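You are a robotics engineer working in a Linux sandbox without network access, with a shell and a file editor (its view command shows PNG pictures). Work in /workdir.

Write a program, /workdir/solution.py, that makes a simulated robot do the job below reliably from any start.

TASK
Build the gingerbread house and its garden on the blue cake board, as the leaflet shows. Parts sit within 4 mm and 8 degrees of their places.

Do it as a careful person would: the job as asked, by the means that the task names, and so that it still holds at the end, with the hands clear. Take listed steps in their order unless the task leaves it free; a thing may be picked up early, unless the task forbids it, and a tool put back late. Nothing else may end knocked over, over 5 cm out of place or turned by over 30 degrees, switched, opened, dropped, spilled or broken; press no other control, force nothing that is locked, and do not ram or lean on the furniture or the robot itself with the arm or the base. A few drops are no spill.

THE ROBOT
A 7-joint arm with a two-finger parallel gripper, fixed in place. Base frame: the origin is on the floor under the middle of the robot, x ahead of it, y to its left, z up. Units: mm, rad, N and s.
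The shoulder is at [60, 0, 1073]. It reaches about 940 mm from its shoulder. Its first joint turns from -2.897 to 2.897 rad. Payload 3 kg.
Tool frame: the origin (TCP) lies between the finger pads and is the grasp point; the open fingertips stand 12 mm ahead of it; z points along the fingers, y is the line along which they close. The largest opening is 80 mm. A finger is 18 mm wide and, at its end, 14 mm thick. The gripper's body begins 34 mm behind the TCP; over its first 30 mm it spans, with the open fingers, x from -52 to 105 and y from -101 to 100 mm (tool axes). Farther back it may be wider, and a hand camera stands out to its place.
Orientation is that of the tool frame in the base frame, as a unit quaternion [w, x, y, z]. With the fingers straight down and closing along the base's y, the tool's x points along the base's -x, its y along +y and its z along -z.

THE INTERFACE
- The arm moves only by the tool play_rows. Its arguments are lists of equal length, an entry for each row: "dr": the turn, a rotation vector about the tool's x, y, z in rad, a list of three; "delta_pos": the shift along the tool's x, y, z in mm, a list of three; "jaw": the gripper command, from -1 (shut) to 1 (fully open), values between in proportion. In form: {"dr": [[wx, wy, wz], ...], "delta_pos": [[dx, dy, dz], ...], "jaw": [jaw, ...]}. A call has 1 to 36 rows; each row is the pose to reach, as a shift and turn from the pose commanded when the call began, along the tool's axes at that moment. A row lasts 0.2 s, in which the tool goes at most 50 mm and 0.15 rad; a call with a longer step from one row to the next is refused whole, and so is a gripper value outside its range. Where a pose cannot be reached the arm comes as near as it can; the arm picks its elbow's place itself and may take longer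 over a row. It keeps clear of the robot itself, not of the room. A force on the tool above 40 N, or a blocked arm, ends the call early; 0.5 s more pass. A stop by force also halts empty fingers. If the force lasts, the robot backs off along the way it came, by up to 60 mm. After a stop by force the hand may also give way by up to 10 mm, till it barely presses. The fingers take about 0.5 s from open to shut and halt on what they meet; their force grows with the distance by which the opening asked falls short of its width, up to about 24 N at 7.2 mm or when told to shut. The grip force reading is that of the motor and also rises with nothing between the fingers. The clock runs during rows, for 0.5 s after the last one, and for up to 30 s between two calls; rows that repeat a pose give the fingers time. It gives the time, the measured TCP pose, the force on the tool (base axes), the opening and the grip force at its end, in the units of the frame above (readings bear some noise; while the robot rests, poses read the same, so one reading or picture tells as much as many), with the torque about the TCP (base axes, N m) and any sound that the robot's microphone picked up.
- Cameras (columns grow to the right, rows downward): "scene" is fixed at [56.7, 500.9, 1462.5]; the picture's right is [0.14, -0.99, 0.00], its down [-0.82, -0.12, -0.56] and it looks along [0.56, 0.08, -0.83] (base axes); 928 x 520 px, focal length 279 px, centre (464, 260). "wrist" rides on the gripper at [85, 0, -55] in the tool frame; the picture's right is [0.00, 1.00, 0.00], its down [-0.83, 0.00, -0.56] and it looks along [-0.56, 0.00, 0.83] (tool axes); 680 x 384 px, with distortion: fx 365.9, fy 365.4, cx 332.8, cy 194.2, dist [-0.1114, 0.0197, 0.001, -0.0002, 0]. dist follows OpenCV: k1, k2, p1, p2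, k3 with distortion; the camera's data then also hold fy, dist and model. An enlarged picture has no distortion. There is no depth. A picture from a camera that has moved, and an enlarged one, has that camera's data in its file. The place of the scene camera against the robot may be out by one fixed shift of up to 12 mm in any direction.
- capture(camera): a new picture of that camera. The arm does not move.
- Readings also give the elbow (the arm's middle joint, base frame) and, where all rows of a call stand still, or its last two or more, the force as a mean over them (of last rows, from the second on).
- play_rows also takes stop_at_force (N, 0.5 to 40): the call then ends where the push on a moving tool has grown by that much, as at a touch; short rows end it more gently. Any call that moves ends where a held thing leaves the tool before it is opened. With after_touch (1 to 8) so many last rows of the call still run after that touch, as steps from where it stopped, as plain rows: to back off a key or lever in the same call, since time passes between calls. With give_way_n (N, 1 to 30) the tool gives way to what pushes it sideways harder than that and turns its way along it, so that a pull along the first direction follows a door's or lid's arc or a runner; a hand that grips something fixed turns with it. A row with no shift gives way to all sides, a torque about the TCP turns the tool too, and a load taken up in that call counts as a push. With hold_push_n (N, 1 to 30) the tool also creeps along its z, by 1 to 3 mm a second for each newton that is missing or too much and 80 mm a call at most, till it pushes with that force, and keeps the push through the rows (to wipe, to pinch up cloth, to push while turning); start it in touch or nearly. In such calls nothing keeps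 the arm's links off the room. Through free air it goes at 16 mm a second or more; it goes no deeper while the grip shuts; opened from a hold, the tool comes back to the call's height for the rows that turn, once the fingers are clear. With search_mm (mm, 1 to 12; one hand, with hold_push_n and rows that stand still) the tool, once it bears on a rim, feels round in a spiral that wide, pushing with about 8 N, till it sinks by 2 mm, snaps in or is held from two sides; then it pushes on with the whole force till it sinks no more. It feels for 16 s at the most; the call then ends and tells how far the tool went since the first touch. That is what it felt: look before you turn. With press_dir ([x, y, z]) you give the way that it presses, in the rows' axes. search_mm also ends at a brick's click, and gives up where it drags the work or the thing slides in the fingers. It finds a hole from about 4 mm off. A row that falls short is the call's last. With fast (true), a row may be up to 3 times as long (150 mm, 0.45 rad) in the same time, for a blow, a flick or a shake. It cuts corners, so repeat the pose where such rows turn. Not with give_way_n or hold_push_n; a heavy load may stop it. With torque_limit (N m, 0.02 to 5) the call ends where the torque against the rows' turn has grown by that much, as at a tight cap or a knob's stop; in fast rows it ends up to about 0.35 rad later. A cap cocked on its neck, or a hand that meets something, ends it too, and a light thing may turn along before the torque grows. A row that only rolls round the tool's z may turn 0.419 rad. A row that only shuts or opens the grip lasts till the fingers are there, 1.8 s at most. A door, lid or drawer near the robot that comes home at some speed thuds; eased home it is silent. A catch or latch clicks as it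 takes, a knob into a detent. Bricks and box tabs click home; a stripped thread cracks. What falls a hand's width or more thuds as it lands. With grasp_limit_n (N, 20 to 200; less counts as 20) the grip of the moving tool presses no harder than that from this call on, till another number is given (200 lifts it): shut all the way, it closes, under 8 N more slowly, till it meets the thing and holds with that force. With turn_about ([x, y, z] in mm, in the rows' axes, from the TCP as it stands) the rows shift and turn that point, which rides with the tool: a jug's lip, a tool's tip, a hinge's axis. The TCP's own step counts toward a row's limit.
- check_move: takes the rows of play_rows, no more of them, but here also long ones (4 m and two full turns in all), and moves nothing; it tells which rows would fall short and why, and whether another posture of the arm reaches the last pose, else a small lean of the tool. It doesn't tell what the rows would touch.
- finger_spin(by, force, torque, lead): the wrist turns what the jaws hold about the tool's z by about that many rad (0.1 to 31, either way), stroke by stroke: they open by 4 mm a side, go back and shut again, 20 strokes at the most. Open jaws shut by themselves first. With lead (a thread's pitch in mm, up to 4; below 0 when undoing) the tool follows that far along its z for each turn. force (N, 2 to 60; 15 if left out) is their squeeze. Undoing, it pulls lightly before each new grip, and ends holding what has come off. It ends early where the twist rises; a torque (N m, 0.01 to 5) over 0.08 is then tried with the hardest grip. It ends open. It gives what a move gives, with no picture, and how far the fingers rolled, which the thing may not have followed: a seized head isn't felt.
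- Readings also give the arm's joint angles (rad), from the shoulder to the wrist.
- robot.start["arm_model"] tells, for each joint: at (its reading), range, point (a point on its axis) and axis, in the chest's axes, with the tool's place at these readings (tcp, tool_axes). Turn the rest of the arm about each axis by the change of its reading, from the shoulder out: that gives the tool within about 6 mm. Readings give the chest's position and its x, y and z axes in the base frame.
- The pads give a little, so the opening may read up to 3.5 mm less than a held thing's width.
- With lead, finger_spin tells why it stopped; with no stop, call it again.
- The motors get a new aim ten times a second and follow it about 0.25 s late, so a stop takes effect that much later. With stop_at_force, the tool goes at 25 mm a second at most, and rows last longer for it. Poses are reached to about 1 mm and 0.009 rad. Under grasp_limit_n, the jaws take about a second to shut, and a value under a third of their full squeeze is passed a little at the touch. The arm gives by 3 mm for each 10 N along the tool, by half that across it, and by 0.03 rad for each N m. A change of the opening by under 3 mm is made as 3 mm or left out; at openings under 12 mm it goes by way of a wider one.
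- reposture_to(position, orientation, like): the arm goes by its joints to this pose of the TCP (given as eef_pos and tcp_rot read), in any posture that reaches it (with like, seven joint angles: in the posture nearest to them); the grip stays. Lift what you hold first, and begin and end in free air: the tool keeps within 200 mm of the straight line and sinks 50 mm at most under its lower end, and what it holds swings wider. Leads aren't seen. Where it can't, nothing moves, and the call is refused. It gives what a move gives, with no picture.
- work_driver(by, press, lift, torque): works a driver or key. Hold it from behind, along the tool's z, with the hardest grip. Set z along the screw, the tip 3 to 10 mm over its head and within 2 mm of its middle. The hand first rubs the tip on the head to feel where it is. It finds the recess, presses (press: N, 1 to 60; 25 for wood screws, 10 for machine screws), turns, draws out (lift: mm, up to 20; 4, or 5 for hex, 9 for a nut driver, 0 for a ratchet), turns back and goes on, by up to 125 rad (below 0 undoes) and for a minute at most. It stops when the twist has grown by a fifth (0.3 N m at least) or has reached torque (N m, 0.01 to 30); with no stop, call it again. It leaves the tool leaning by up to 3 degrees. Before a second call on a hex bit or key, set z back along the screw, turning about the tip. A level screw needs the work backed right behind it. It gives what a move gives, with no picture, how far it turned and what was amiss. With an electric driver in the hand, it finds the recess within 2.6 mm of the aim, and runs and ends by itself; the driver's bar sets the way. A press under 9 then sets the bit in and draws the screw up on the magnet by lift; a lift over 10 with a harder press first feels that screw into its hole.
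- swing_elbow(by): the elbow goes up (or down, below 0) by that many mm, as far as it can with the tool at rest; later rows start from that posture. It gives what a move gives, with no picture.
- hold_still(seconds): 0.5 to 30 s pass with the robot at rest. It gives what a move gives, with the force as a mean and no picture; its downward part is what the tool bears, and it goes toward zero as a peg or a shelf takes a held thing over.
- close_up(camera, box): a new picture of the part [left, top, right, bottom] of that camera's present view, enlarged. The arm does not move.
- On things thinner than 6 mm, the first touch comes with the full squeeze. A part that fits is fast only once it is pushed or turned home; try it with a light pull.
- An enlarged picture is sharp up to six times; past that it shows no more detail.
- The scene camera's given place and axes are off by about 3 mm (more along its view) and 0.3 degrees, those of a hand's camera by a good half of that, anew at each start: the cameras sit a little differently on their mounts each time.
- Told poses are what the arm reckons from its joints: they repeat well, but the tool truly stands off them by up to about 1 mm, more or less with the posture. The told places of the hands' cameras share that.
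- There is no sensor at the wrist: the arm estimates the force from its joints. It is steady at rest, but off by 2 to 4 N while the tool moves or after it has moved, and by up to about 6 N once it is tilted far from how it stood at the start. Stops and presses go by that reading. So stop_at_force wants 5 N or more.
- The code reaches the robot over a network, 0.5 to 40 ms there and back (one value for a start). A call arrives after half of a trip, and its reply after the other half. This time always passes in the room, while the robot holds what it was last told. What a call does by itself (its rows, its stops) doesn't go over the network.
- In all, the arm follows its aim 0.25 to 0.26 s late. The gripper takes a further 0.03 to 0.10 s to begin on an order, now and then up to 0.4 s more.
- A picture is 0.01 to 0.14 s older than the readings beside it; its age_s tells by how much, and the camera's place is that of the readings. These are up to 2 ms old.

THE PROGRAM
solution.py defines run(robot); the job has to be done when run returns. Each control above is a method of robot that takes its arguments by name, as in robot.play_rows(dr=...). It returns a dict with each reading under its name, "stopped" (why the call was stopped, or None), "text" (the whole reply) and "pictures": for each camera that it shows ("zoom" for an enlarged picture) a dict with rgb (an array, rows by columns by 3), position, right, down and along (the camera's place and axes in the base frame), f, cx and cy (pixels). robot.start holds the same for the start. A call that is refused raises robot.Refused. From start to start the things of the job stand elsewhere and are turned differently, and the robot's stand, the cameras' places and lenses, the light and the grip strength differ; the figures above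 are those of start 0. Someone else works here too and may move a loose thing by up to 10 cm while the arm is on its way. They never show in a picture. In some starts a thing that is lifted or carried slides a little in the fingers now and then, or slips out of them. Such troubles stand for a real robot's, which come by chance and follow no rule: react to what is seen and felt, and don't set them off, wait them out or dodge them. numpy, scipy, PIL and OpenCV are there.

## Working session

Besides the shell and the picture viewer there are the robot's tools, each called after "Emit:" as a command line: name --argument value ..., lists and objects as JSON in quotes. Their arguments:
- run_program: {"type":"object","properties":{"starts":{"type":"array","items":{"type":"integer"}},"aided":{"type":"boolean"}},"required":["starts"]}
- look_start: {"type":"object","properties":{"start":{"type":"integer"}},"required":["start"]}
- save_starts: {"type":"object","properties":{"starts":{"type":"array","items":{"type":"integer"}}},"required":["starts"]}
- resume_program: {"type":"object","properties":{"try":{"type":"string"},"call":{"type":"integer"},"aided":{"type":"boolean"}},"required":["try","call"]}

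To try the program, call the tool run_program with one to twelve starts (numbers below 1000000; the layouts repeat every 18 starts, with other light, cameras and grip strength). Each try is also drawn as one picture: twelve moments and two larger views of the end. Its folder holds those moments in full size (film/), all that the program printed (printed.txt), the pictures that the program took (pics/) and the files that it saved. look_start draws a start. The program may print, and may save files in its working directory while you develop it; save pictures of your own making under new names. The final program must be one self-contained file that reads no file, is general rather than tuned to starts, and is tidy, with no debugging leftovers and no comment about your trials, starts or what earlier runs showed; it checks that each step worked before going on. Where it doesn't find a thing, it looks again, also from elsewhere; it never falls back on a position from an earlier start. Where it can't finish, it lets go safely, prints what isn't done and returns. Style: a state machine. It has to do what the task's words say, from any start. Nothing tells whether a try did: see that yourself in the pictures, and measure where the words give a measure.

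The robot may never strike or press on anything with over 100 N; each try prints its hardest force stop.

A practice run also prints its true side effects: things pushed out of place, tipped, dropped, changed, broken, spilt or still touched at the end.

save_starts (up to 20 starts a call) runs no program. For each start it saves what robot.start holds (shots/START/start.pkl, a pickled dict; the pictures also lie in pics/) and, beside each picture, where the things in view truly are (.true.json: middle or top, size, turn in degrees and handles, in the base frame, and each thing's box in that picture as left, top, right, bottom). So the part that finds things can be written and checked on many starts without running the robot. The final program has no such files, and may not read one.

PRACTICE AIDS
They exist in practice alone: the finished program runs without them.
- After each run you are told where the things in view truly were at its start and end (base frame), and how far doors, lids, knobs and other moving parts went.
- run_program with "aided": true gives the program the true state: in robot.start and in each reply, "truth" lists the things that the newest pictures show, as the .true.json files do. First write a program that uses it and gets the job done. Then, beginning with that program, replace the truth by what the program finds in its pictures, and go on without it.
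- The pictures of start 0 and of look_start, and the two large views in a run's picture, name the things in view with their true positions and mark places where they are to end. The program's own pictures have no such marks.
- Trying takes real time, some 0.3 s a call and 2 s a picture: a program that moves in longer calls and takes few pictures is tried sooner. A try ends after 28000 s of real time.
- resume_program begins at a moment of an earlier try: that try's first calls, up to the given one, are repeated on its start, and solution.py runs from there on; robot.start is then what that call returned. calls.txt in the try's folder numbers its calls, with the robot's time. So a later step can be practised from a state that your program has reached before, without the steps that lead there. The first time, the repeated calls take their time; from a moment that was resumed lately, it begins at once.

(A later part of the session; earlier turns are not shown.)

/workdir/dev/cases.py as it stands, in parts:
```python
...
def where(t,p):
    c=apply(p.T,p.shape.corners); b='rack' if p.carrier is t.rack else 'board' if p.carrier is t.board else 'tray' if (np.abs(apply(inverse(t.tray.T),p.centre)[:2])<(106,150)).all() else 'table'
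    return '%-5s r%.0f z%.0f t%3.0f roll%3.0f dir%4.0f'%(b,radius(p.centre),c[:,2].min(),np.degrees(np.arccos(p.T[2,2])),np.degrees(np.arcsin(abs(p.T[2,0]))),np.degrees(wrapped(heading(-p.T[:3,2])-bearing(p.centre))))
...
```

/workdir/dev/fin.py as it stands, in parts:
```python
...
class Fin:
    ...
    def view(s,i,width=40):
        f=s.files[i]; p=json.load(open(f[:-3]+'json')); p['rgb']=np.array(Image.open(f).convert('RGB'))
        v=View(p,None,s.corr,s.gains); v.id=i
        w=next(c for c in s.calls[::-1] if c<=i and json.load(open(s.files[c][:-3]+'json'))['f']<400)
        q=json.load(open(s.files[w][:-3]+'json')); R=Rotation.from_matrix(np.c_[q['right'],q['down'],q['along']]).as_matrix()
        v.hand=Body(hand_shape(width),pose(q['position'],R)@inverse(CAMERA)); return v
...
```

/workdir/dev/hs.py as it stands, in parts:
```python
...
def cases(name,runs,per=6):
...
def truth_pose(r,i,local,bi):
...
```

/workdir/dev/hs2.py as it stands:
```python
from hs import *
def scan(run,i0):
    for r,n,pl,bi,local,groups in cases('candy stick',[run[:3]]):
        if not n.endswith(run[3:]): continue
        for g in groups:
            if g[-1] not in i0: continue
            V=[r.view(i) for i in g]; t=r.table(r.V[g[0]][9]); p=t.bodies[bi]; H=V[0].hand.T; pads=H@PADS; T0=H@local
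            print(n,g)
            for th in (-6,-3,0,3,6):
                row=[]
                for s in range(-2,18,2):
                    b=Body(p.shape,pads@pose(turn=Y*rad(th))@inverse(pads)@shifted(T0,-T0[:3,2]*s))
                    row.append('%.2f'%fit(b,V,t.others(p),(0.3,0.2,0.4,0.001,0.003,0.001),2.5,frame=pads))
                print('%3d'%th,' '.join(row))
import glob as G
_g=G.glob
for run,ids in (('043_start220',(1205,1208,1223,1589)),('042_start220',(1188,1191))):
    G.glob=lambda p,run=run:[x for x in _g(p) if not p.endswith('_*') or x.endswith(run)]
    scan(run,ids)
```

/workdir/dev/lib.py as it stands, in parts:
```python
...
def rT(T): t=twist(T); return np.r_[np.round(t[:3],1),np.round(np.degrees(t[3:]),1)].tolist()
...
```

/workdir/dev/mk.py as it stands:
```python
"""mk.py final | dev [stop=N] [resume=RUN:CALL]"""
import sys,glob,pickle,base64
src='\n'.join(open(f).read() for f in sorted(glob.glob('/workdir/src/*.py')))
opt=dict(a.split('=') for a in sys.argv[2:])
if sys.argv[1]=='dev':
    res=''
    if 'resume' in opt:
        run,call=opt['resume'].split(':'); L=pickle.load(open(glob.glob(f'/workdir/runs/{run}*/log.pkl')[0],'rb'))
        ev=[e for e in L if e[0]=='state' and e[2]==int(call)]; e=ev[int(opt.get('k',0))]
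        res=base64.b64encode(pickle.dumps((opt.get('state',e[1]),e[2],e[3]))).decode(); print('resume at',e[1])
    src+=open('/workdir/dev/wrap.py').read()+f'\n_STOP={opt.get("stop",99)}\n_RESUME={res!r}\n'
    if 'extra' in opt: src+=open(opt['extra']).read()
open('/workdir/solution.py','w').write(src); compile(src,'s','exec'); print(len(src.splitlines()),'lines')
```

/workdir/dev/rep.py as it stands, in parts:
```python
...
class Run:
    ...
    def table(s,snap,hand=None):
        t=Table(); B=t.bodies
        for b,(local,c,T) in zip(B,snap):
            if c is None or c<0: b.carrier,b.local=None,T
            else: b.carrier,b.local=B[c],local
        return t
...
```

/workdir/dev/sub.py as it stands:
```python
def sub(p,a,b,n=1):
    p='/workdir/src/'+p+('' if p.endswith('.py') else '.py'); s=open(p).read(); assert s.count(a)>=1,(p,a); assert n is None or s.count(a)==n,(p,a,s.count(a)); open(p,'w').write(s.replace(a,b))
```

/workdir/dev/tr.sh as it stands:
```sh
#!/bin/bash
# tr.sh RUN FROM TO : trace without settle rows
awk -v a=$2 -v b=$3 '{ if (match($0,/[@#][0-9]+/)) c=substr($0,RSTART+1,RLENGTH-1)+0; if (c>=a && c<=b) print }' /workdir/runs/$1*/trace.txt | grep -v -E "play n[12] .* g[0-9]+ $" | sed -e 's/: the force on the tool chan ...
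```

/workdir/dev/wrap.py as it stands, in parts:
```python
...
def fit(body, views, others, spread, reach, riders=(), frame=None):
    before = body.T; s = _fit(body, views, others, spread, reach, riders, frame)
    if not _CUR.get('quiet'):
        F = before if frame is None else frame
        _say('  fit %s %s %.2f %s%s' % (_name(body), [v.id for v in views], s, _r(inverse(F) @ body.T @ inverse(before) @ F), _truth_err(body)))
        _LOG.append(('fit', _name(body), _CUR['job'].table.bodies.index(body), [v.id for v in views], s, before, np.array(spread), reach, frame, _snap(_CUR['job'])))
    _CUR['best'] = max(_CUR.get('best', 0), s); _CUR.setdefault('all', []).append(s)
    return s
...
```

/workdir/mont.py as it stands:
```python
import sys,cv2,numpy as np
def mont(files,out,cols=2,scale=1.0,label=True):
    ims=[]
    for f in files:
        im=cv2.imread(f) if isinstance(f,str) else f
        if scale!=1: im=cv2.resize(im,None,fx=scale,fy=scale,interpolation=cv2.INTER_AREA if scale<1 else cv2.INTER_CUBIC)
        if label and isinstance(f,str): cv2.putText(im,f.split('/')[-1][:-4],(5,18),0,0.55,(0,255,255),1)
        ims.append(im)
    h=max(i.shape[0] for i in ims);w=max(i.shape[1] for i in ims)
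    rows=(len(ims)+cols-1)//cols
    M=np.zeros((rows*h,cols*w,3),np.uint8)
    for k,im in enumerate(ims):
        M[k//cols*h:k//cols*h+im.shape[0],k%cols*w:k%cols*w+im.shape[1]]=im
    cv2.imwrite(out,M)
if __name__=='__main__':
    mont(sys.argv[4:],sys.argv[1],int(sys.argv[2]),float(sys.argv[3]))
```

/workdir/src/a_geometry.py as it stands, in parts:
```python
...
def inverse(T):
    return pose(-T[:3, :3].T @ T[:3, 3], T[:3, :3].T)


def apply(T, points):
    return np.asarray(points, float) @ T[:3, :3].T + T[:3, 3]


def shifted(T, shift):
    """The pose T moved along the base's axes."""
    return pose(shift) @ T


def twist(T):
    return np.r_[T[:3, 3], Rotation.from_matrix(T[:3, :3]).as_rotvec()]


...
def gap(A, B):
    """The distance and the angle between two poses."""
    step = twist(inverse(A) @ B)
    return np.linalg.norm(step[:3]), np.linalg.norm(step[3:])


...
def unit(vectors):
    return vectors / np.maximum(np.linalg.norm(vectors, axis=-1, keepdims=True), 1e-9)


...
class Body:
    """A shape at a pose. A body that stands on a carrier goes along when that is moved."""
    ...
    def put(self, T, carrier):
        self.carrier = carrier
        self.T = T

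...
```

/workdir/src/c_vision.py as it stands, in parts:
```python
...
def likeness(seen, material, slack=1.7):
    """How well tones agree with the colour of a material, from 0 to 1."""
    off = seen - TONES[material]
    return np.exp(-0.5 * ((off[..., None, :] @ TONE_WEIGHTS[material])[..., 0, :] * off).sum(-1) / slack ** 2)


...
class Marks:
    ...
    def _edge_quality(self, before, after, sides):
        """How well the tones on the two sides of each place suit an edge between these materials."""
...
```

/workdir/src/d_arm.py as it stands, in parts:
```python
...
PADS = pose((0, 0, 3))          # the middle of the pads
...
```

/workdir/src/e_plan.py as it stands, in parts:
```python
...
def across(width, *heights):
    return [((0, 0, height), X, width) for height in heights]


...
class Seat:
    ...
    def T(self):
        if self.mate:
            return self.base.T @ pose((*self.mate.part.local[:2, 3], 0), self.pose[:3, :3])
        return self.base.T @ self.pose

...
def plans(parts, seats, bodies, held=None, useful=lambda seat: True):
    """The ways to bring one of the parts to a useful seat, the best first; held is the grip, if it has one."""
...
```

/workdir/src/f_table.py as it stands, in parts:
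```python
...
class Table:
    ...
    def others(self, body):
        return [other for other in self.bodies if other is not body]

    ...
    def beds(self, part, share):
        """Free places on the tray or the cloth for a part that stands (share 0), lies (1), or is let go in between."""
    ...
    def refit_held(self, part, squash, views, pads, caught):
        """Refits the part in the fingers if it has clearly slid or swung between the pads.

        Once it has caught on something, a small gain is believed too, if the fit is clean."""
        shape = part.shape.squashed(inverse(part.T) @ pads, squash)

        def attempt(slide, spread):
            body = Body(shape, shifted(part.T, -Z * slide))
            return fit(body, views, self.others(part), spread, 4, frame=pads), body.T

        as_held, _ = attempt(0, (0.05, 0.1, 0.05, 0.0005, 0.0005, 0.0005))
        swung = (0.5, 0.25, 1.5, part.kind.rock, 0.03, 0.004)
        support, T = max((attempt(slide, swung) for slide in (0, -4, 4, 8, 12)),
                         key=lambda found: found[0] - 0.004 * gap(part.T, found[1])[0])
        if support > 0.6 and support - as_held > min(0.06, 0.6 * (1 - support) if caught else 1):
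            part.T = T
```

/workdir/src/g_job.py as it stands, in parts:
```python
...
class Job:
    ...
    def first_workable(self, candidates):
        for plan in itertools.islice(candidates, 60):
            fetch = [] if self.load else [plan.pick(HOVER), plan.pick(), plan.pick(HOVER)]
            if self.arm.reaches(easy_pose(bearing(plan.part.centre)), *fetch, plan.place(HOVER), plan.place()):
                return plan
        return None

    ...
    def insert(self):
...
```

```bash
cd /workdir && cat > /tmp/e2.py <<'E'
import sys; sys.path.insert(0,'/workdir/dev')
from sub import sub
sub('c_vision','''        differ = material[1] != material[2]
''','''        candy, material = material[1:] == CANDY, np.where(material == CANDY, WHITE, material)
        differ = material[1] != material[2]
''')
sub('c_vision','''        self.striped = (self.sides == CANDY) & (np.abs(unit(course[kept])[:, 2]) > 0.9)     # but its ends are white
''','''        self.candy, self.upright = candy[:, shown], np.abs(unit(course[kept])[:, 2]) > 0.9
''')
sub('c_vision','''        if self.striped.any():
            on_stripe = self._edge_quality(before, after, np.where(self.striped, RED, self.sides))
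            quality = np.maximum(quality, on_stripe)
''','''        if self.candy.any():
            # A candy stick's stripe runs into its sides, but not into its ends.
            on_stripe = self._edge_quality(before, after, np.where(self.candy, RED, self.sides))
            beside_stripe = np.maximum(stripiness(before), stripiness(after)) * self.candy.any(0)[:, None]
            quality = np.where(self.upright[:, None], np.maximum(quality, on_stripe), quality * (1 - beside_stripe))
''')
sub('c_vision','''class View:''','''def stripiness(seen):
    """How well tones agree with a candy stick's red stripe, which blurs into pink."""
    return np.maximum(likeness(seen, RED), likeness(seen, PINK))


class View:''')
sub('c_vision',"np.maximum(likeness(seen, RED), likeness(seen, PINK)) - explained","stripiness(seen) - explained")
E
cp -r src src_bak11; python3 /tmp/e2.py; cat dev/lib.py | head -20; python3 dev/mk.py dev; ./py hs2.py
```

```text
import sys,pickle,time,glob; sys.path[:0]=['/workdir']
from mont import mont
import importlib.util
def build(files=None):
    fs=sorted(glob.glob('/workdir/src/*.py')) if files is None else files
    return '\n'.join(open(f).read() for f in fs)
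for f in sorted(glob.glob('/workdir/src/*.py')): exec(compile(open(f).read(),f,'exec'))
def rT(T): t=twist(T); return np.r_[np.round(t[:3],1),np.round(np.degrees(t[3:]),1)].tolist()
def load(s):
    L=pickle.load(open(f'/workdir/data/s_{s}/log.pkl','rb')); D={p['tag']:p for p in L}; return D,L[0]['truth']
def overlay(view,bodies,others=(),s=1,gain=1.2):
    im=cv2.resize(np.clip(view.rgb[:,:,::-1]*gain,0,255).astype(np.uint8),None,fx=s,fy=s)
    for b in bodies:
        m=Marks(view,b,list(bodies)+list(others),2)
        for i,p in enumerate(m.pixels):
            good=(m.qualities[i]*(np.abs(m.offsets[i])<max(0.6,m.scale[i]))).max()>0.3
            cv2.circle(im,tuple(np.round((p*s-0.5)*16).astype(int)),12,((0,255,0) if m.weights[i]>.5 else (255,255,0)) if good else (0,0,255),-1,cv2.LINE_AA,4)
    return im
2252 lines
043_start220 [1204, 1205]
 -6 0.40 0.44 0.51 0.57 0.56 0.60 0.70 0.72 0.69 0.61
 -3 0.46 0.48 0.57 0.61 0.62 0.63 0.76 0.75 0.69 0.63
  0 0.48 0.49 0.53 0.60 0.60 0.61 0.73 0.74 0.70 0.69
  3 0.46 0.48 0.48 0.57 0.63 0.67 0.78 0.68 0.57 0.57
  6 0.44 0.53 0.55 0.62 0.52 0.57 0.75 0.76 0.64 0.62
043_start220 [1207, 1208]
 -6 0.39 0.44 0.50 0.52 0.53 0.54 0.70 0.69 0.62 0.58
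 -3 0.40 0.43 0.54 0.57 0.58 0.58 0.59 0.59 0.51 0.48
  0 0.46 0.47 0.42 0.46 0.48 0.47 0.67 0.71 0.61 0.60
  3 0.35 0.38 0.41 0.58 0.60 0.61 0.75 0.71 0.61 0.59
  6 0.38 0.48 0.50 0.58 0.58 0.64 0.78 0.66 0.60 0.58
043_start220 [1222, 1223]
 -6 0.32 0.37 0.39 0.47 0.49 0.51 0.50 0.56 0.59 0.63
 -3 0.41 0.44 0.51 0.56 0.57 0.60 0.61 0.67 0.67 0.66
  0 0.46 0.50 0.56 0.59 0.59 0.60 0.61 0.75 0.75 0.72
  3 0.47 0.48 0.50 0.57 0.64 0.65 0.68 0.67 0.66 0.60
  6 0.47 0.52 0.58 0.65 0.57 0.57 0.66 0.68 0.65 0.59
043_start220 [1588, 1589]
 -6 0.37 0.40 0.46 0.51 0.53 0.54 0.56 0.55 0.56 0.53
 -3 0.41 0.45 0.48 0.54 0.49 0.47 0.48 0.48 0.51 0.55
  0 0.41 0.41 0.39 0.45 0.47 0.49 0.51 0.51 0.52 0.60
  3 0.33 0.38 0.42 0.48 0.50 0.51 0.53 0.55 0.58 0.74
  6 0.35 0.41 0.45 0.52 0.54 0.55 0.53 0.54 0.57 0.74
042_start220 [1187, 1188]
 -6 0.44 0.49 0.55 0.60 0.61 0.63 0.65 0.72 0.73 0.70
 -3 0.46 0.49 0.58 0.61 0.64 0.64 0.68 0.68 0.70 0.63
  0 0.48 0.48 0.54 0.58 0.59 0.59 0.63 0.75 0.72 0.69
  3 0.47 0.47 0.50 0.57 0.65 0.67 0.69 0.66 0.59 0.67
  6 0.45 0.52 0.55 0.63 0.54 0.59 0.73 0.75 0.65 0.63
042_start220 [1190, 1191]
 -6 0.44 0.48 0.53 0.58 0.60 0.59 0.68 0.70 0.70 0.68
 -3 0.45 0.48 0.55 0.61 0.61 0.61 0.62 0.61 0.62 0.56
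  0 0.48 0.49 0.47 0.50 0.50 0.52 0.62 0.66 0.66 0.60
  3 0.40 0.41 0.44 0.52 0.55 0.58 0.72 0.75 0.73 0.64
  6 0.39 0.46 0.49 0.59 0.61 0.61 0.71 0.72 0.65 0.62
```

```bash
cd /workdir && sed -i 's/for slide in (0, -4, 4, 8, 12))/for slide in (0, -4, 4, 8, 12, 16))/' src/f_table.py && cat > dev/hs3.py <<'E'
from hs import *
import os; exec(os.environ.get("PRE",""))
E=[]
for r,n,pl,bi,local0,groups in cases('candy stick',sys.argv[1:]):
    if abs(np.degrees(np.arctan2(local0[0,2],-local0[2,2])))>30 or not groups: continue
    local=local0; out=[]; bad=False
    for k,g in enumerate(groups[:2]+groups[3:5]+groups[7:9]):
        V=[r.view(i) for i in g]; t=r.table(r.V[g[0]][9]); p=t.bodies[bi]; H=V[0].hand.T; p.put(H@local,None)
        tp=truth_pose(r,g[-1],local0,bi)
        if tp is None or abs(tp[2])>30: break
        t.refit_held(p,1.0,V,H@PADS,k>=2); local=inverse(H)@p.T
        m=inverse(H@PADS)@p.T@inverse(H@local0)@H@PADS; th=np.degrees(twist(m)[4])
        s=(p.centre-tp[0])@tp[1]; moved=gap(local,local0)[0]>0.01
        st=(apply(H@local0,[0,0,28])-tp[0])@tp[1]
        out.append('%d: true %.0f/%.0f '%(g[-1],st,tp[2])+('err %.1f/%.1f'%(s,th-tp[2]) if moved else '-')); bad|=moved or abs(st)>2.5 or abs(tp[2])>2.5
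    E.append(1)
    if bad: print(n,'; '.join(out),flush=True)
print(len(E),'picks')
E
time ./py hs3.py 039 042 043
```

```text
039_start142 1860: true 1/-0 err 1.5/-0.3; 1862: true 1/-0 err 1.5/-0.3
039_start142 2003: true -12/0 err -6.7/-0.6; 2006: true -12/0 err -6.7/-0.6
039_start143 2288: true -12/0 -; 2291: true -11/0 err -6.4/-0.5
039_start144 1994: true -2/-1 err -0.2/-1.5; 1997: true -1/-1 err 0.7/-1.5
039_start145 2751: true 0/-1 err 1.1/-0.9; 2754: true 1/-0 err 1.6/-1.6
039_start147 2331: true -1/0 err -0.3/-0.8; 2334: true 0/0 err 0.8/-0.8
039_start147 2406: true -2/0 err -0.5/-1.2; 2409: true -2/0 err -0.6/-1.0
042_start201 764: true 0/0 -; 767: true 0/0 err 2.3/-1.5
042_start212 794: true -0/0 -; 797: true 0/0 err -0.8/-1.1
042_start213 739: true -0/0 err 0.4/-0.8; 741: true -0/0 err 0.5/-0.6
042_start213 777: true -0/0 -; 780: true -0/0 err -1.3/-0.6; 794: true -1/0 err -1.7/-0.6; 797: true 0/0 err -0.9/-0.8; 808: true -1/1 err -2.5/-1.1; 812: true -1/1 err -1.9/-1.3
042_start216 752: true -0/1 -; 755: true -0/1 err -1.4/-1.5; 767: true -0/0 err -1.4/-0.8; 770: true -1/0 err -1.7/-0.8; 780: true -1/1 err -2.1/-1.0; 784: true -0/1 err -1.4/-1.0
042_start217 806: true 1/0 err 1.4/-0.7; 808: true 1/0 err 1.3/-0.7
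042_start218 940: true 1/0 err 0.6/-0.7; 943: true 1/0 err 0.8/-0.7
042_start219 789: true 0/1 -; 792: true 0/1 -; 807: true -1/0 err -3.3/-0.6; 810: true 0/0 err -2.6/-0.4; 822: true 0/0 err -2.5/-0.1; 826: true -0/0 err -2.9/-0.1
042_start219 1004: true -0/1 -; 1007: true -0/1 -; 1018: true -1/-1 err -1.6/-0.1; 1021: true -1/-1 err -1.5/0.1; 1032: true -0/-1 err -1.0/-0.1; 1037: true -0/-2 err -1.1/1.1
042_start220 1188: true 12/2 err 2.3/-1.1; 1191: true 12/2 err 2.1/-1.1; 1204: true 12/3 err 1.3/-1.6; 1207: true 12/2 err 0.9/-1.4; 1220: true 11/4 err 0.5/-2.4; 1224: true 12/4 err 1.4/-2.6
042_start220 1309: true 0/2 -; 1312: true -0/1 err 2.2/-3.0
043_start201 789: true 0/0 err 0.7/-1.3; 792: true 0/0 err 0.9/-1.3
043_start201 830: true -1/-0 -; 833: true -0/-0 err 2.9/-1.2
043_start213 822: true -1/0 err 0.5/-0.4; 824: true -0/0 err 0.9/-0.4
043_start215 779: true -0/0 err 0.9/-1.1; 781: true 0/0 err 1.3/-1.1
043_start216 827: true 0/-0 -; 830: true -0/-0 err 0.2/-0.8
043_start219 761: true -0/0 err 0.8/-1.3; 764: true 0/0 err 0.9/-1.3
043_start220 1205: true 8/1 err -1.2/0.1; 1208: true 9/1 err -1.1/0.1; 1223: true 10/0 err 0.7/0.8; 1226: true 10/0 err 0.2/0.8; 1238: true 10/0 err 0.2/0.6; 1243: true 10/0 err 0.8/0.8
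043_start220 1586: true 15/1 err -1.4/0.0; 1589: true 16/1 err -0.6/-0.5
043_start221 752: true -1/0 err 1.7/-1.0; 755: true 0/0 err 2.5/-1.0
043_start221 788: true -1/0 err 2.0/0.5; 791: true -0/0 err 1.1/-1.4
043_start222 755: true 1/0 -; 758: true 1/0 err 2.7/-1.3
043_start222 793: true -0/0 err 1.4/-1.0; 795: true -0/0 err 1.6/-1.0
043_start225 740: true 1/-0 -; 743: true -0/-0 err 0.6/-0.8
63 picks
real	2m46.499s
user	2m45.266s
sys	0m0.380s
```

```bash
cd /workdir && cat > dev/hs4.py <<'E'
from hs import *
import os; exec(os.environ.get("PRE",""))
name=sys.argv[1]; R=[]
for r,n,pl,bi,local0,groups in cases(name,sys.argv[2:]):
    if abs(np.degrees(np.arctan2(local0[0,2],-local0[2,2])))>30 or not groups: continue
    for k,g in enumerate(groups[:2]+groups[3:5]):
        V=[r.view(i) for i in g]; t=r.table(r.V[g[0]][9]); p=t.bodies[bi]; H=V[0].hand.T; p.put(H@local0,None); pads=H@PADS
        tp=truth_pose(r,g[-1],local0,bi)
        if tp is None or abs(tp[2])>30: break
        def attempt(slide,spread):
            b=Body(p.shape,shifted(p.T,-Z*slide)); return fit(b,V,t.others(p),spread,4,frame=pads),b.T
        a,_=attempt(0,(0.05,0.1,0.05,0.0005,0.0005,0.0005))
        s,T=max((attempt(sl,(0.5,0.25,1.5,0.003,0.03,0.004)) for sl in (0,-4,4,8,12,16)),key=lambda f:f[0]-0.004*gap(p.T,f[1])[0])
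        st=(apply(H@local0,[0,0,28])-tp[0])@tp[1]; m=rT(inverse(pads)@T@inverse(p.T)@pads)
        R.append((s-a,a,s,n,g[-1],k,round(st),round(tp[2]),round(np.degrees(np.arctan2(local0[0,2],-local0[2,2]))),m))
R.sort(key=lambda x:-x[0])
for x in R[:50]: print('%.2f %.2f %.2f %s %d k%d true %d/%d tilt %d'%x[:9],x[9])
print(len(R), np.percentile([x[1] for x in R],[5,25,50,75,95]).round(2))
pickle.dump(R,open('/tmp/hs4.pkl','wb'))
E
time ./py hs4.py 'candy stick' 042 043; ./py rep.py 043_start201 3 0.7 789 792 830 833 r830 r833
```

```text
0.32 0.41 0.72 043_start220 1589 k1 true 16/1 tilt 24 [-6.3, -0.0, 15.9, 0.0, 0.4, 0.0]
0.31 0.45 0.76 043_start220 1208 k1 true 9/1 tilt 24 [-3.1, -0.0, 9.0, 0.0, 0.2, 0.0]
0.29 0.45 0.74 042_start220 1204 k2 true 12/3 tilt 24 [-4.9, 0.4, 11.8, -0.1, 1.8, -0.1]
0.29 0.49 0.78 043_start220 1205 k0 true 8/1 tilt 24 [-2.9, 0.0, 9.2, 0.0, 1.1, 0.0]
0.26 0.49 0.75 043_start220 1223 k2 true 10/0 tilt 24 [-5.5, 0.1, 12.5, -0.0, 0.8, -0.0]
0.26 0.48 0.74 042_start220 1188 k0 true 12/2 tilt 24 [-3.0, -0.2, 9.8, 0.0, 0.8, 0.0]
0.26 0.48 0.74 043_start220 1226 k3 true 10/0 tilt 24 [-3.6, -0.1, 10.1, 0.1, 0.5, 0.1]
0.23 0.50 0.73 042_start220 1207 k3 true 12/2 tilt 24 [-4.9, 0.2, 11.6, -0.1, 1.6, -0.1]
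0.20 0.49 0.68 043_start220 1586 k0 true 15/1 tilt 24 [-6.3, 0.0, 15.4, 0.0, 0.7, 0.0]
0.18 0.40 0.58 042_start218 943 k1 true 1/0 tilt 24 [-0.1, 0.7, -0.1, -0.1, -0.7, -0.1]
0.18 0.49 0.66 042_start220 1191 k1 true 12/2 tilt 24 [-3.0, -0.1, 9.8, 0.0, 0.7, 0.0]
0.14 0.64 0.79 042_start216 755 k1 true 0/1 tilt 24 [0.1, 0.1, 1.4, 0.0, -0.3, 0.0]
0.13 0.41 0.55 043_start218 873 k0 true 0/0 tilt 24 [-0.0, 0.7, 0.3, -0.1, -0.4, -0.1]
0.13 0.70 0.82 042_start216 770 k3 true -1/0 tilt 24 [0.1, -0.0, 1.2, 0.0, -0.3, 0.0]
0.11 0.61 0.72 043_start215 779 k0 true 0/0 tilt -24 [-0.2, 0.1, -1.0, -0.0, -1.1, 0.0]
0.11 0.51 0.63 043_start213 824 k1 true 0/0 tilt -24 [-0.1, -0.1, -1.1, -0.0, -0.6, 0.0]
0.11 0.58 0.69 043_start219 764 k1 true 0/0 tilt 24 [1.8, 0.5, -1.8, 0.0, -1.3, 0.0]
0.11 0.55 0.66 043_start222 793 k0 true 0/0 tilt -24 [-0.4, 0.1, -1.7, -0.0, -1.0, 0.0]
0.11 0.59 0.69 042_start219 1018 k2 true -1/-1 tilt 24 [0.1, 0.6, 1.1, 0.1, -0.9, 0.0]
0.10 0.57 0.68 043_start219 761 k0 true 0/0 tilt 24 [1.8, 0.5, -2.2, -0.1, -1.5, -0.1]
0.10 0.60 0.69 042_start217 806 k0 true 1/0 tilt -24 [-0.2, 0.2, -0.6, -0.0, -0.7, 0.0]
0.10 0.72 0.81 043_start221 791 k1 true 0/0 tilt 12 [-0.0, 0.1, -0.7, -0.0, -1.2, -0.0]
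0.10 0.63 0.72 042_start219 810 k3 true 0/0 tilt 24 [0.0, 0.7, 0.5, 0.1, -0.9, 0.1]
0.09 0.70 0.80 043_start225 743 k1 true 0/0 tilt 12 [-0.1, 0.1, -0.7, 0.0, -1.1, 0.0]
0.09 0.56 0.65 042_start218 940 k0 true 1/0 tilt 24 [-0.1, 0.6, 0.0, -0.1, -0.7, -0.1]
0.09 0.57 0.66 043_start201 833 k1 true 0/0 tilt 24 [1.7, -0.2, -2.9, 0.0, -1.4, 0.0]
0.09 0.73 0.81 042_start212 797 k1 true 0/0 tilt 24 [0.1, 0.1, 0.9, 0.1, -0.8, 0.1]
0.08 0.65 0.74 042_start213 797 k3 true 0/0 tilt 24 [0.1, -0.0, 1.5, -0.0, -0.5, -0.0]
0.08 0.65 0.74 042_start219 807 k2 true -1/0 tilt 24 [-2.1, 0.6, 2.1, 0.1, -0.1, 0.1]
0.08 0.48 0.57 043_start220 1169 k1 true -1/0 tilt -24 [-0.2, -0.2, -1.5, 0.0, -0.2, -0.0]
0.08 0.72 0.80 042_start216 767 k2 true 0/0 tilt 24 [0.1, 0.0, 1.3, -0.0, -0.3, -0.0]
0.08 0.52 0.60 043_start220 1167 k0 true -1/0 tilt -24 [-0.2, -0.3, -1.2, 0.1, 0.1, -0.0]
0.08 0.46 0.54 042_start218 976 k0 true -1/0 tilt -24 [-0.0, 0.3, -1.1, -0.0, 0.9, 0.0]
0.08 0.65 0.73 042_start201 767 k1 true 0/0 tilt 24 [1.9, 0.6, -1.5, -0.0, -1.5, -0.0]
0.08 0.61 0.68 043_start215 781 k1 true 0/0 tilt -24 [-1.4, 0.2, -0.9, -0.0, 1.3, 0.0]
0.08 0.75 0.83 043_start216 830 k1 true 0/0 tilt 12 [-0.0, 0.1, -0.5, 0.0, -1.1, 0.0]
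0.07 0.68 0.75 043_start221 788 k0 true -1/0 tilt 12 [0.7, 0.3, -2.7, -0.1, 0.5, -0.0]
0.07 0.76 0.83 043_start222 758 k1 true 1/0 tilt 24 [1.8, -0.1, -1.5, 0.0, -1.3, 0.0]
0.07 0.55 0.62 043_start222 795 k1 true 0/0 tilt -24 [-0.2, 0.1, -1.6, -0.0, -0.6, 0.0]
0.07 0.58 0.65 043_start213 822 k0 true -1/0 tilt -24 [-0.2, -0.1, -1.1, 0.0, -0.4, -0.0]
0.07 0.61 0.68 042_start220 1312 k1 true 0/1 tilt 24 [1.8, 0.5, -1.9, -0.0, -1.8, -0.0]
0.07 0.58 0.65 042_start213 739 k0 true 0/0 tilt -24 [-1.7, -0.2, -4.0, 0.0, -0.0, -0.0]
0.07 0.62 0.69 042_start213 780 k1 true 0/0 tilt 24 [0.1, -0.1, 1.4, -0.0, -0.3, -0.0]
0.06 0.66 0.72 043_start201 789 k0 true 0/0 tilt 24 [-0.1, 0.5, -0.6, -0.0, -1.3, -0.0]
0.06 0.69 0.75 042_start213 794 k2 true -1/0 tilt 24 [1.9, 0.1, -1.7, -0.1, 1.1, -0.1]
0.06 0.69 0.75 042_start216 752 k0 true 0/1 tilt 24 [0.1, 0.4, 1.4, 0.0, -0.5, 0.0]
0.06 0.68 0.74 042_start213 777 k0 true 0/0 tilt 24 [0.1, -0.1, 1.7, 0.0, -0.3, 0.0]
0.06 0.70 0.75 042_start216 1013 k1 true 0/0 tilt 24 [1.8, -0.1, -1.6, 0.0, -1.5, 0.0]
0.05 0.64 0.70 043_start221 755 k1 true 0/0 tilt 24 [1.9, 0.7, -1.5, 0.0, -1.1, 0.0]
0.05 0.74 0.80 043_start224 767 k1 true 0/0 tilt 24 [1.8, 0.0, -1.6, -0.0, -1.3, -0.0]
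124 [0.46 0.59 0.66 0.72 0.83]
real	2m8.967s
user	2m7.776s
sys	0m0.440s
```

View /workdir/m.png

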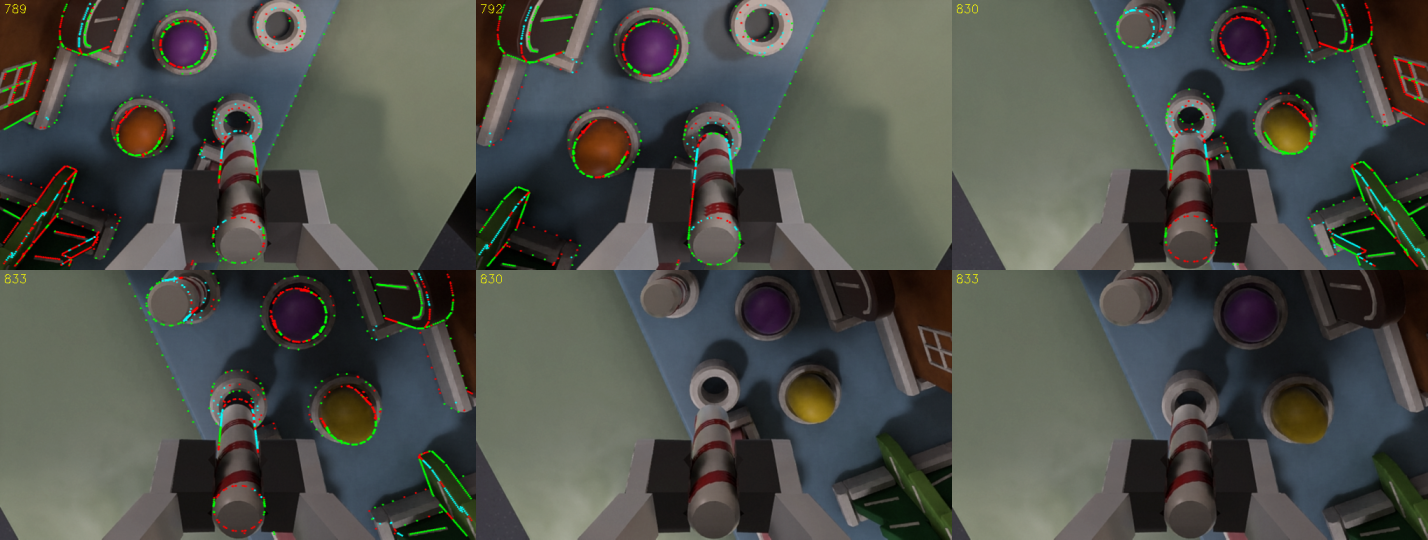

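```bash
cd /workdir && for c in 0.8 1.3; do (PRE="KINDS['candy stick'].shape=Shape(lathed([(6-$c,0),(6,$c),(6,56-$c),(6-$c,56)],CANDY))" ./py hs4.py 'candy stick' 042 043 | (head -26; tail -1) > /tmp/o$c.txt &) ; done; sleep 200; cat /tmp/o0.8.txt; echo; cat /tmp/o1.3.txt
```

```text
0.39 0.40 0.79 043_start220 1205 k0 true 8/1 tilt 24 [-2.8, 0.0, 8.8, 0.1, 1.9, 0.0]
0.37 0.37 0.73 042_start220 1204 k2 true 12/3 tilt 24 [-3.1, 0.4, 10.0, -0.2, 2.0, -0.1]
0.36 0.42 0.78 043_start220 1208 k1 true 9/1 tilt 24 [-2.9, -0.1, 8.6, 0.0, 1.4, 0.0]
0.36 0.39 0.75 043_start220 1223 k2 true 10/0 tilt 24 [-5.4, 0.1, 11.9, -0.0, 1.7, -0.0]
0.32 0.40 0.72 042_start220 1188 k0 true 12/2 tilt 24 [-4.5, -0.2, 10.7, 0.0, 1.8, 0.0]
0.30 0.42 0.72 043_start220 1226 k3 true 10/0 tilt 24 [-5.4, -0.1, 11.0, 0.1, 2.1, 0.1]
0.30 0.42 0.72 042_start220 1207 k3 true 12/2 tilt 24 [-3.1, 0.2, 9.8, -0.1, 2.1, -0.1]
0.25 0.37 0.62 043_start220 1589 k1 true 16/1 tilt 24 [-6.5, -0.1, 15.6, 0.0, -0.3, 0.0]
0.23 0.42 0.65 042_start220 1191 k1 true 12/2 tilt 24 [-2.9, -0.1, 9.5, 0.0, 1.2, 0.0]
0.22 0.40 0.62 043_start220 1586 k0 true 15/1 tilt 24 [-4.8, 0.1, 13.6, -0.0, -0.8, -0.0]
0.22 0.50 0.72 043_start201 833 k1 true 0/0 tilt 24 [1.7, -0.2, -3.1, 0.0, -0.9, 0.0]
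0.19 0.45 0.64 043_start218 912 k0 true 0/0 tilt -24 [-0.1, 0.5, 0.9, -0.1, -1.1, 0.1]
0.19 0.43 0.62 042_start218 943 k1 true 1/0 tilt 24 [-1.8, 0.9, 1.4, -0.1, -0.5, -0.1]
0.17 0.59 0.76 042_start213 797 k3 true 0/0 tilt 24 [0.1, -0.0, 1.1, -0.0, 0.2, -0.0]
0.17 0.47 0.64 042_start218 940 k0 true 1/0 tilt 24 [-0.0, 0.6, -0.4, -0.1, -0.1, -0.1]
0.17 0.49 0.65 042_start218 976 k0 true -1/0 tilt -24 [0.1, 0.5, 0.3, -0.1, -0.1, 0.1]
0.16 0.55 0.71 042_start220 1312 k1 true 0/1 tilt 24 [-0.0, 0.6, -1.1, -0.1, -0.6, -0.0]
0.16 0.72 0.88 043_start222 755 k0 true 1/0 tilt 24 [1.8, -0.0, -2.5, -0.0, -1.1, -0.0]
0.15 0.64 0.79 042_start201 767 k1 true 0/0 tilt 24 [1.8, 0.6, -1.9, 0.0, -0.7, 0.0]
0.15 0.71 0.86 043_start221 791 k1 true 0/0 tilt 12 [-0.0, 0.2, -1.1, 0.0, -0.2, 0.0]
0.15 0.52 0.66 043_start220 1169 k1 true -1/0 tilt -24 [-0.2, -0.5, -0.9, 0.1, -1.1, -0.1]
0.15 0.75 0.89 042_start216 770 k3 true -1/0 tilt 24 [2.1, -0.0, -0.5, 0.0, -0.1, 0.0]
0.15 0.59 0.74 043_start220 1167 k0 true -1/0 tilt -24 [-0.1, -0.5, -0.9, 0.1, -0.3, -0.1]
0.14 0.45 0.59 042_start218 978 k1 true 0/0 tilt -24 [0.1, 0.4, -0.5, -0.0, 1.1, 0.0]
0.13 0.59 0.73 043_start219 764 k1 true 0/0 tilt 24 [-1.8, 0.5, 0.2, 0.1, 0.1, 0.0]
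0.13 0.56 0.69 043_start222 795 k1 true 0/0 tilt -24 [-1.3, 0.2, -1.1, -0.0, 1.3, 0.0]

0.39 0.40 0.80 043_start220 1205 k0 true 8/1 tilt 24 [-2.8, -0.0, 8.5, 0.0, 2.4, 0.0]
0.38 0.42 0.79 043_start220 1208 k1 true 9/1 tilt 24 [-2.9, -0.1, 8.3, 0.0, 2.0, 0.0]
0.37 0.37 0.74 042_start220 1204 k2 true 12/3 tilt 24 [-4.7, 0.5, 10.8, -0.1, 3.2, -0.1]
0.35 0.39 0.75 043_start220 1223 k2 true 10/0 tilt 24 [-3.4, -0.1, 10.1, -0.1, 1.6, -0.1]
0.32 0.47 0.79 043_start201 833 k1 true 0/0 tilt 24 [-0.1, -0.2, -2.2, 0.0, 0.1, 0.0]
0.30 0.41 0.71 042_start220 1188 k0 true 12/2 tilt 24 [-2.9, -0.2, 9.0, 0.0, 2.0, 0.0]
0.29 0.42 0.71 043_start220 1226 k3 true 10/0 tilt 24 [-3.5, -0.2, 9.4, 0.1, 1.7, 0.1]
0.28 0.44 0.72 042_start220 1207 k3 true 12/2 tilt 24 [-4.7, 0.2, 10.9, -0.1, 2.8, -0.1]
0.23 0.40 0.63 043_start220 1586 k0 true 15/1 tilt 24 [-4.8, 0.1, 13.3, 0.0, -0.6, 0.0]
0.23 0.42 0.65 042_start220 1191 k1 true 12/2 tilt 24 [-2.9, -0.2, 9.2, 0.0, 1.7, 0.0]
0.21 0.50 0.72 042_start220 1312 k1 true 0/1 tilt 24 [1.7, 0.5, -2.5, -0.0, -0.6, -0.0]
0.20 0.40 0.60 043_start220 1589 k1 true 16/1 tilt 24 [-5.0, 0.1, 13.9, -0.0, -2.0, -0.0]
0.20 0.68 0.88 043_start222 755 k0 true 1/0 tilt 24 [1.7, -0.0, -2.7, 0.0, -0.6, 0.0]
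0.20 0.45 0.64 042_start218 976 k0 true -1/0 tilt -24 [0.0, 0.6, 0.4, -0.1, -0.1, 0.1]
0.18 0.41 0.60 043_start218 912 k0 true 0/0 tilt -24 [0.0, 0.5, 0.6, -0.1, -0.1, 0.1]
0.18 0.57 0.76 042_start216 1027 k3 true 0/-1 tilt 24 [1.9, -0.1, -2.3, 0.1, 0.9, 0.1]
0.18 0.68 0.86 043_start224 803 k0 true 0/0 tilt 24 [-0.1, 0.1, -1.3, 0.0, 0.2, 0.0]
0.17 0.42 0.58 042_start218 943 k1 true 1/0 tilt 24 [-1.8, 0.9, 1.5, -0.1, -0.2, -0.1]
0.16 0.69 0.85 043_start222 758 k1 true 1/0 tilt 24 [1.8, -0.1, -2.1, 0.0, -0.1, 0.0]
0.16 0.71 0.86 043_start221 791 k1 true 0/0 tilt 12 [1.0, 0.2, -2.1, 0.0, 0.2, 0.0]
0.15 0.57 0.72 043_start220 1167 k0 true -1/0 tilt -24 [-0.1, -0.6, -0.8, 0.1, -0.0, -0.1]
0.15 0.60 0.75 042_start213 797 k3 true 0/0 tilt 24 [0.1, -0.0, 0.8, -0.0, 0.7, -0.0]
0.15 0.57 0.72 043_start219 764 k1 true 0/0 tilt 24 [-0.0, 0.5, -1.2, 0.0, 0.4, 0.0]
0.15 0.54 0.69 043_start220 1169 k1 true -1/0 tilt -24 [-0.1, -0.5, -1.0, 0.1, -0.4, -0.1]
0.15 0.74 0.89 042_start216 755 k1 true 0/1 tilt 24 [1.9, 0.1, -0.5, 0.0, 0.5, 0.0]
0.14 0.65 0.79 042_start216 1013 k1 true 0/0 tilt 24 [1.8, -0.1, -2.2, 0.1, -0.3, 0.0]
```

```bash
cd /workdir && cat > /tmp/e3.py <<'E'
import sys; sys.path.insert(0,'/workdir/dev')
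from sub import sub
sub('f_table',"if support > 0.6 and support - as_held > min(0.06, 0.6 * (1 - support) if caught else 1):","if support > 0.6 and support - as_held > (min(0.06, 0.6 * (1 - support)) if caught else part.kind.doubt):")
sub('e_plan',"    drop: float = 0.0           # how far","    doubt: float = 0.06         # how much better a fit has to be to show that it has slid\n    drop: float = 0.0           # how far")
sub('e_plan',"across(12, 46, 28, 10), 3.2, face=(0, 0, 0))","across(12, 46, 28, 10), 3.2, face=(0, 0, 0), doubt=0.15)")
sub('g_job','''        parking = self.first_workable(plans([plan.part], table.parking(plan.part), table.bodies, plan.grip))
''','''        # A round part stands by itself, and need not be fitted into anything.
        places = table.beds(plan.part, 0) if plan.part.kind.symmetry > 2 else table.parking(plan.part)
        parking = self.first_workable(plans([plan.part], places, table.bodies, plan.grip))
''')
E
python3 /tmp/e3.py; dev/tr.sh 043_start220 600 1030 | grep -E "^(APP|REL|BACK|SEEK)|held|ident|stopped|play n[78] .* g[1-9]" | cut -c1-120 | head -90
```

```text
  held orange gumdrop [620,621] as 0.48 best 0.52  
  held orange gumdrop [623,624] as 0.46 best 0.53  
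   #625 play n7 d[3.7,0,9.1] f[-3.6,-2.3,5.1] w17.0 g11 
  held orange gumdrop [626,627] as 0.22 best 0.32  
BACK_OFF @627 t1037 real2493 
   #628 play n8 d[-11.0,0,-27.3] f[1.6,0.6,-1.2] w17.2 g12 
  held orange gumdrop [629,630] as 0.39 best 0.39  
  held orange gumdrop [632,633] as 0.38 best 0.39  
   #634 play n8 d[3.9,0,9.8] f[-0.4,-1.4,3.2] w17.2 g11 stopped in row 8
  held orange gumdrop [635,636] as 0.25 best 0.36  
BACK_OFF @636 t1045 real2523 
   #637 play n8 d[-11.1,0,-27.5] f[0.7,-0.6,-1.3] w17.2 g12 
  held orange gumdrop [638,639] as 0.39 best 0.39  
  held orange gumdrop [641,642] as 0.36 best 0.39  
   #645 play n7 d[3.7,0,9.2] f[0.9,-1.4,0.8] w17.2 g11 
  held orange gumdrop [646,647] as 0.20 best 0.30  
RELEASE @647 t1055 real2554 orange gumdrop off [-0.4 1.7 2.9|0.1 0 0.2]
  ident orange gumdrop [653,654,657,658] True [0.8,0.8] [1.8 -2.2 3.6|7.1 -21.1 -141.5] 
SEEK @658 t1069 real2583 
  ident orange gumdrop [662,666,670] True [0.95,0.9,0.84,0.95] [2.3 -3.7 4.2|9.9 -31.2 -141.9] 
  ident orange gumdrop [674,678] True [0.75,0.63,0.62,0.75] [2.6 -3.3 3.1|8.7 -26.8 -141.7] 
APPROACH @679 t1106 real2688 yellow gumdrop grip [-1.1 0 20.8|0 -22.0 0] open 34/34 try 1
  held yellow gumdrop [699,700] as 0.51 best 0.53  
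  held yellow gumdrop [702,703] as 0.53 best 0.58  
   #706 play n7 d[3.8,0,9.3] f[-2.3,-3.2,3.2] w17.2 g11 
  held yellow gumdrop [707,708] as 0.26 best 0.39  
BACK_OFF @708 t1155 real2756 
   #709 play n8 d[-11.3,0,-27.8] f[2.1,0.3,-0.8] w17.0 g10 
  held yellow gumdrop [710,711] as 0.51 best 0.56  
  held yellow gumdrop [713,714] as 0.50 best 0.56  
   #715 play n7 d[3.5,0,8.7] f[-0.8,0.4,2.2] w17.2 g11 
  held yellow gumdrop [716,717] as 0.32 best 0.39  
BACK_OFF @717 t1164 real2786 
   #718 play n8 d[-11.4,0,-27.9] f[0.8,0.4,-2.3] w17.2 g11 
  held yellow gumdrop [719,720] as 0.50 best 0.52  
  held yellow gumdrop [722,723] as 0.55 best 0.55  
   #725 play n7 d[3.8,0,9.3] f[-0.5,-1.1,3.0] w17.2 g11 
  held yellow gumdrop [726,727] as 0.34 best 0.39  
RELEASE @727 t1173 real2818 yellow gumdrop off [-1.3 0.8 2.7|-0.2 0.2 -0.4]
  ident yellow gumdrop [732,733,736,737] True [0.79,0.79] [1.6 0 3.0|9.0 -8.9 -89.1] 
SEEK @737 t1186 real2847 
  ident yellow gumdrop [741,745,749] True [0.94,0.91,0.88,0.94] [3.7 -0.5 3.8|17.2 -18.4 -92.6] 
  ident yellow gumdrop [753,757] True [0.81,0.72,0.7,0.81] [3.8 0.5 2.8|16.4 -15.9 -87.3] 
APPROACH @758 t1226 real2958 purple gumdrop grip [0.8 -0.8 20.8|25.8 -10.7 133.0] open 34/34 try 1
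  held purple gumdrop [777,778] as 0.56 best 0.63 MOVED [-0.2 -0.5 0|0 1.0 0] 
  held purple gumdrop [780,781] as 0.50 best 0.51  
   #783 play n7 d[3.9,0,9.2] f[1.3,-0.7,-0.2] w17.2 g11 
  held purple gumdrop [784,785] as 0.24 best 0.42  
RELEASE @785 t1271 real3026 purple gumdrop off [0.2 0.2 2.3|-0.1 0 0.1]
  ident purple gumdrop [791,792,795,796] True [0.84,0.84] [-0.5 0.9 0.2|0.7 1.1 111.2] 
APPROACH @798 t1285 real3099 orange gumdrop grip [0 0 21.0|0 0 90.0] open 34/34 try 0
  held orange gumdrop [816,817] as 0.76 best 0.86 MOVED [-0.4 -0.7 0.8|0 -0.2 0] 
  held orange gumdrop [819,820] as 0.82 best 0.85  
  held orange gumdrop [824,825] as 0.85 best 0.86  
RELEASE @825 t1336 real3162 orange gumdrop off [-0.4 0 1.6|0.1 0 0.1]
  ident orange gumdrop [830,831,835,836] True [0.96,0.96] [-1.5 -3.2 -0.9|0.3 1.3 155.5] 
SEEK @836 t1348 real3181 
  ident orange gumdrop [840,843,847] True [0.99,0.99,0.98,0.99] [-1.3 -3.5 -0.1|0.1 0.1 97.6] 
  ident orange gumdrop [851,855] True [0.94,0.95,0.95,0.95] [-1.6 -3.2 -0.3|0.7 0.5 67.0] 
APPROACH @856 t1385 real3272 orange gumdrop grip [0 -1.1 20.8|17.3 -17.3 88.8] open 34/34 try 3
  held orange gumdrop [876,877] as 0.46 best 0.48  
  held orange gumdrop [879,880] as 0.47 best 0.53  
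   #883 play n7 d[3.7,0,9.2] f[1.3,-1.3,0.3] w16.8 g13 
  held orange gumdrop [884,885] as 0.16 best 0.29  
RELEASE @885 t1436 real3353 orange gumdrop off [-0.6 -0.4 1.9|0.4 0.4 -0.2]
  ident orange gumdrop [890,891,894,895] True [0.8,0.8] [-0.5 1.1 -0.2|1.0 0.8 76.5] 
APPROACH @897 t1448 real3418 yellow gumdrop grip [0 0 21.0|0 0 90.0] open 34/34 try 0
  held yellow gumdrop [914,915] as 0.89 best 0.92  
  held yellow gumdrop [917,918] as 0.87 best 0.90  
  held yellow gumdrop [921,922] as 0.86 best 0.92  
RELEASE @922 t1495 real3481 yellow gumdrop off [0.3 -0.3 1.5|-0.1 -0.2 -0.1]
  ident yellow gumdrop [927,928,931,932] True [0.97,0.97] [1.8 -1.7 -0.3|1.1 -0.6 -57.9] 
APPROACH @933 t1506 real3509 yellow gumdrop grip [0.8 0.8 20.8|-25.8 -10.7 -133.0] open 34/34 try 3
  held yellow gumdrop [954,955] as 0.56 best 0.56  
  held yellow gumdrop [957,958] as 0.52 best 0.57  
   #959 play n7 d[3.8,0,9.4] f[-1.6,-2.5,1.4] w17.3 g11 stopped in row 7
  held yellow gumdrop [960,961] as 0.31 best 0.35  
RELEASE @961 t1549 real3583 yellow gumdrop off [1.0 0.7 3.0|0.1 0 -0.1]
  ident yellow gumdrop [966,967,970,971] True [0.82,0.82] [-0.8 -0.7 2.5|5.1 12.2 134.9] 
SEEK @971 t1561 real3607 
  ident yellow gumdrop [974,977,981] True [0.86,0.86,0.86,0.89] [-1.9 0.2 2.7|9.0 11.8 104.6] 
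  ident yellow gumdrop [985,989] True [0.75,0.75,0.75,0.75] [-0.7 0.2 1.8|4.6 4.9 93.7] 
APPROACH @990 t1599 real3683 yellow gumdrop grip [0.4 -1.0 20.8|21.6 -14.4 110.9] open 34/34 try 4
  held yellow gumdrop [1009,1010] as 0.60 best 0.65  
  held yellow gumdrop [1012,1013] as 0.63 best 0.67  
   #1018 play n7 d[3.6,0,9.0] f[0.7,-0.3,-0.6] w17.2 g11 
  held yellow gumdrop [1019,1020] as 0.39 best 0.43  
RELEASE @1020 t1638 real3748 yellow gumdrop off [0.4 0.8 2.0|0.1 -0.3 0.5]
  ident yellow gumdrop [1026,1027,1031,1032] True [0.84,0.84] [0.2 0.9 -0.2|2.0 1.0 57.4] 
```

```bash
cd /workdir && for r in 036 037 038 042 043; do for d in runs/${r}_*; do f=$d/trace.txt; [ -f $f ] || continue; l=$(awk '/^APPROACH/{p=$5; if($5=="dark"||$5=="pale"||$5=="candy"||$6=="gumdrop") p=$5"-"$6} /^(LIFT|CARRY|INSERT)/{s=$1} /^LOST/{printf "%s(%s) ",p,s}' $f); [ -n "$l" ] && echo "$(basename $d): $l => $(head -1 $d/printed.txt | cut -c1-60)"; done; done; ls -d runs/03[678]_* runs/04[23]_* | wc -l; ls runs/039* -d runs/041* -d
```

```text
036_start101: gable(CARRY)  => Not done: gable, wall, wall, door, roof, roof, chimney, dark
036_start104: dark-tree(LIFT) candy-stick(LIFT)  => The house and its garden are built.
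037_start120: wall(CARRY) wall(CARRY) door(CARRY) roof(CARRY) roof(CARRY) chimney(CARRY) dark-tree(CARRY) dark-tree(CARRY) orange-gumdrop(CARRY) purple-gumdrop(CARRY) yellow-gumdrop(CARRY) fence(CARRY) fence(CARRY) candy-stick(CARRY) candy-stick(CARRY)  => The house and its garden are built.
037_start121: wall(CARRY) wall(CARRY) door(CARRY) roof(CARRY) roof(CARRY) roof(LIFT) chimney(CARRY) dark-tree(CARRY) dark-tree(CARRY) pale-tree(CARRY) pale-tree(CARRY) purple-gumdrop(CARRY) yellow-gumdrop(CARRY) orange-gumdrop(CARRY) fence(CARRY) fence(CARRY) candy-stick(CARRY)  => The house and its garden are built.
037_start122: wall(CARRY) wall(CARRY) door(CARRY) roof(CARRY) roof(CARRY) chimney(CARRY) dark-tree(CARRY) dark-tree(CARRY) pale-tree(CARRY) pale-tree(CARRY) orange-gumdrop(CARRY) yellow-gumdrop(CARRY) fence(CARRY) fence(CARRY) fence(INSERT) candy-stick(CARRY)  => The house and its garden are built.
037_start123: wall(CARRY) wall(CARRY) door(CARRY) roof(CARRY) roof(CARRY) chimney(CARRY) dark-tree(CARRY) dark-tree(CARRY) orange-gumdrop(CARRY) yellow-gumdrop(CARRY) purple-gumdrop(CARRY) fence(CARRY) fence(CARRY) candy-stick(CARRY) candy-stick(CARRY)  => The house and its garden are built.
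037_start124: wall(CARRY) wall(CARRY) door(CARRY) roof(CARRY) roof(CARRY) roof(LIFT) roof(CARRY) chimney(CARRY) dark-tree(CARRY) dark-tree(CARRY) pale-tree(CARRY) orange-gumdrop(CARRY) purple-gumdrop(CARRY) yellow-gumdrop(CARRY) candy-stick(CARRY) candy-stick(CARRY)  => The house and its garden are built.
037_start125: gable(LIFT) wall(CARRY) wall(CARRY) door(CARRY) roof(CARRY) roof(CARRY) chimney(CARRY) dark-tree(CARRY) dark-tree(CARRY) yellow-gumdrop(CARRY) orange-gumdrop(CARRY) purple-gumdrop(CARRY) fence(CARRY) fence(CARRY) candy-stick(CARRY) candy-stick(CARRY)  => The house and its garden are built.
038_start132: roof(CARRY)  => The house and its garden are built.
038_start133: candy-stick(CARRY)  => The house and its garden are built.
038_start138: candy-stick(CARRY)  => Not done: candy stick
043_start220: wall(LIFT) roof(CARRY)  => The house and its garden are built.
043_start223: wall(LIFT)  => The house and its garden are built.
54
runs/039_start142
runs/039_start143
runs/039_start144
runs/039_start145
runs/039_start146
runs/039_start147
runs/041_start208
```

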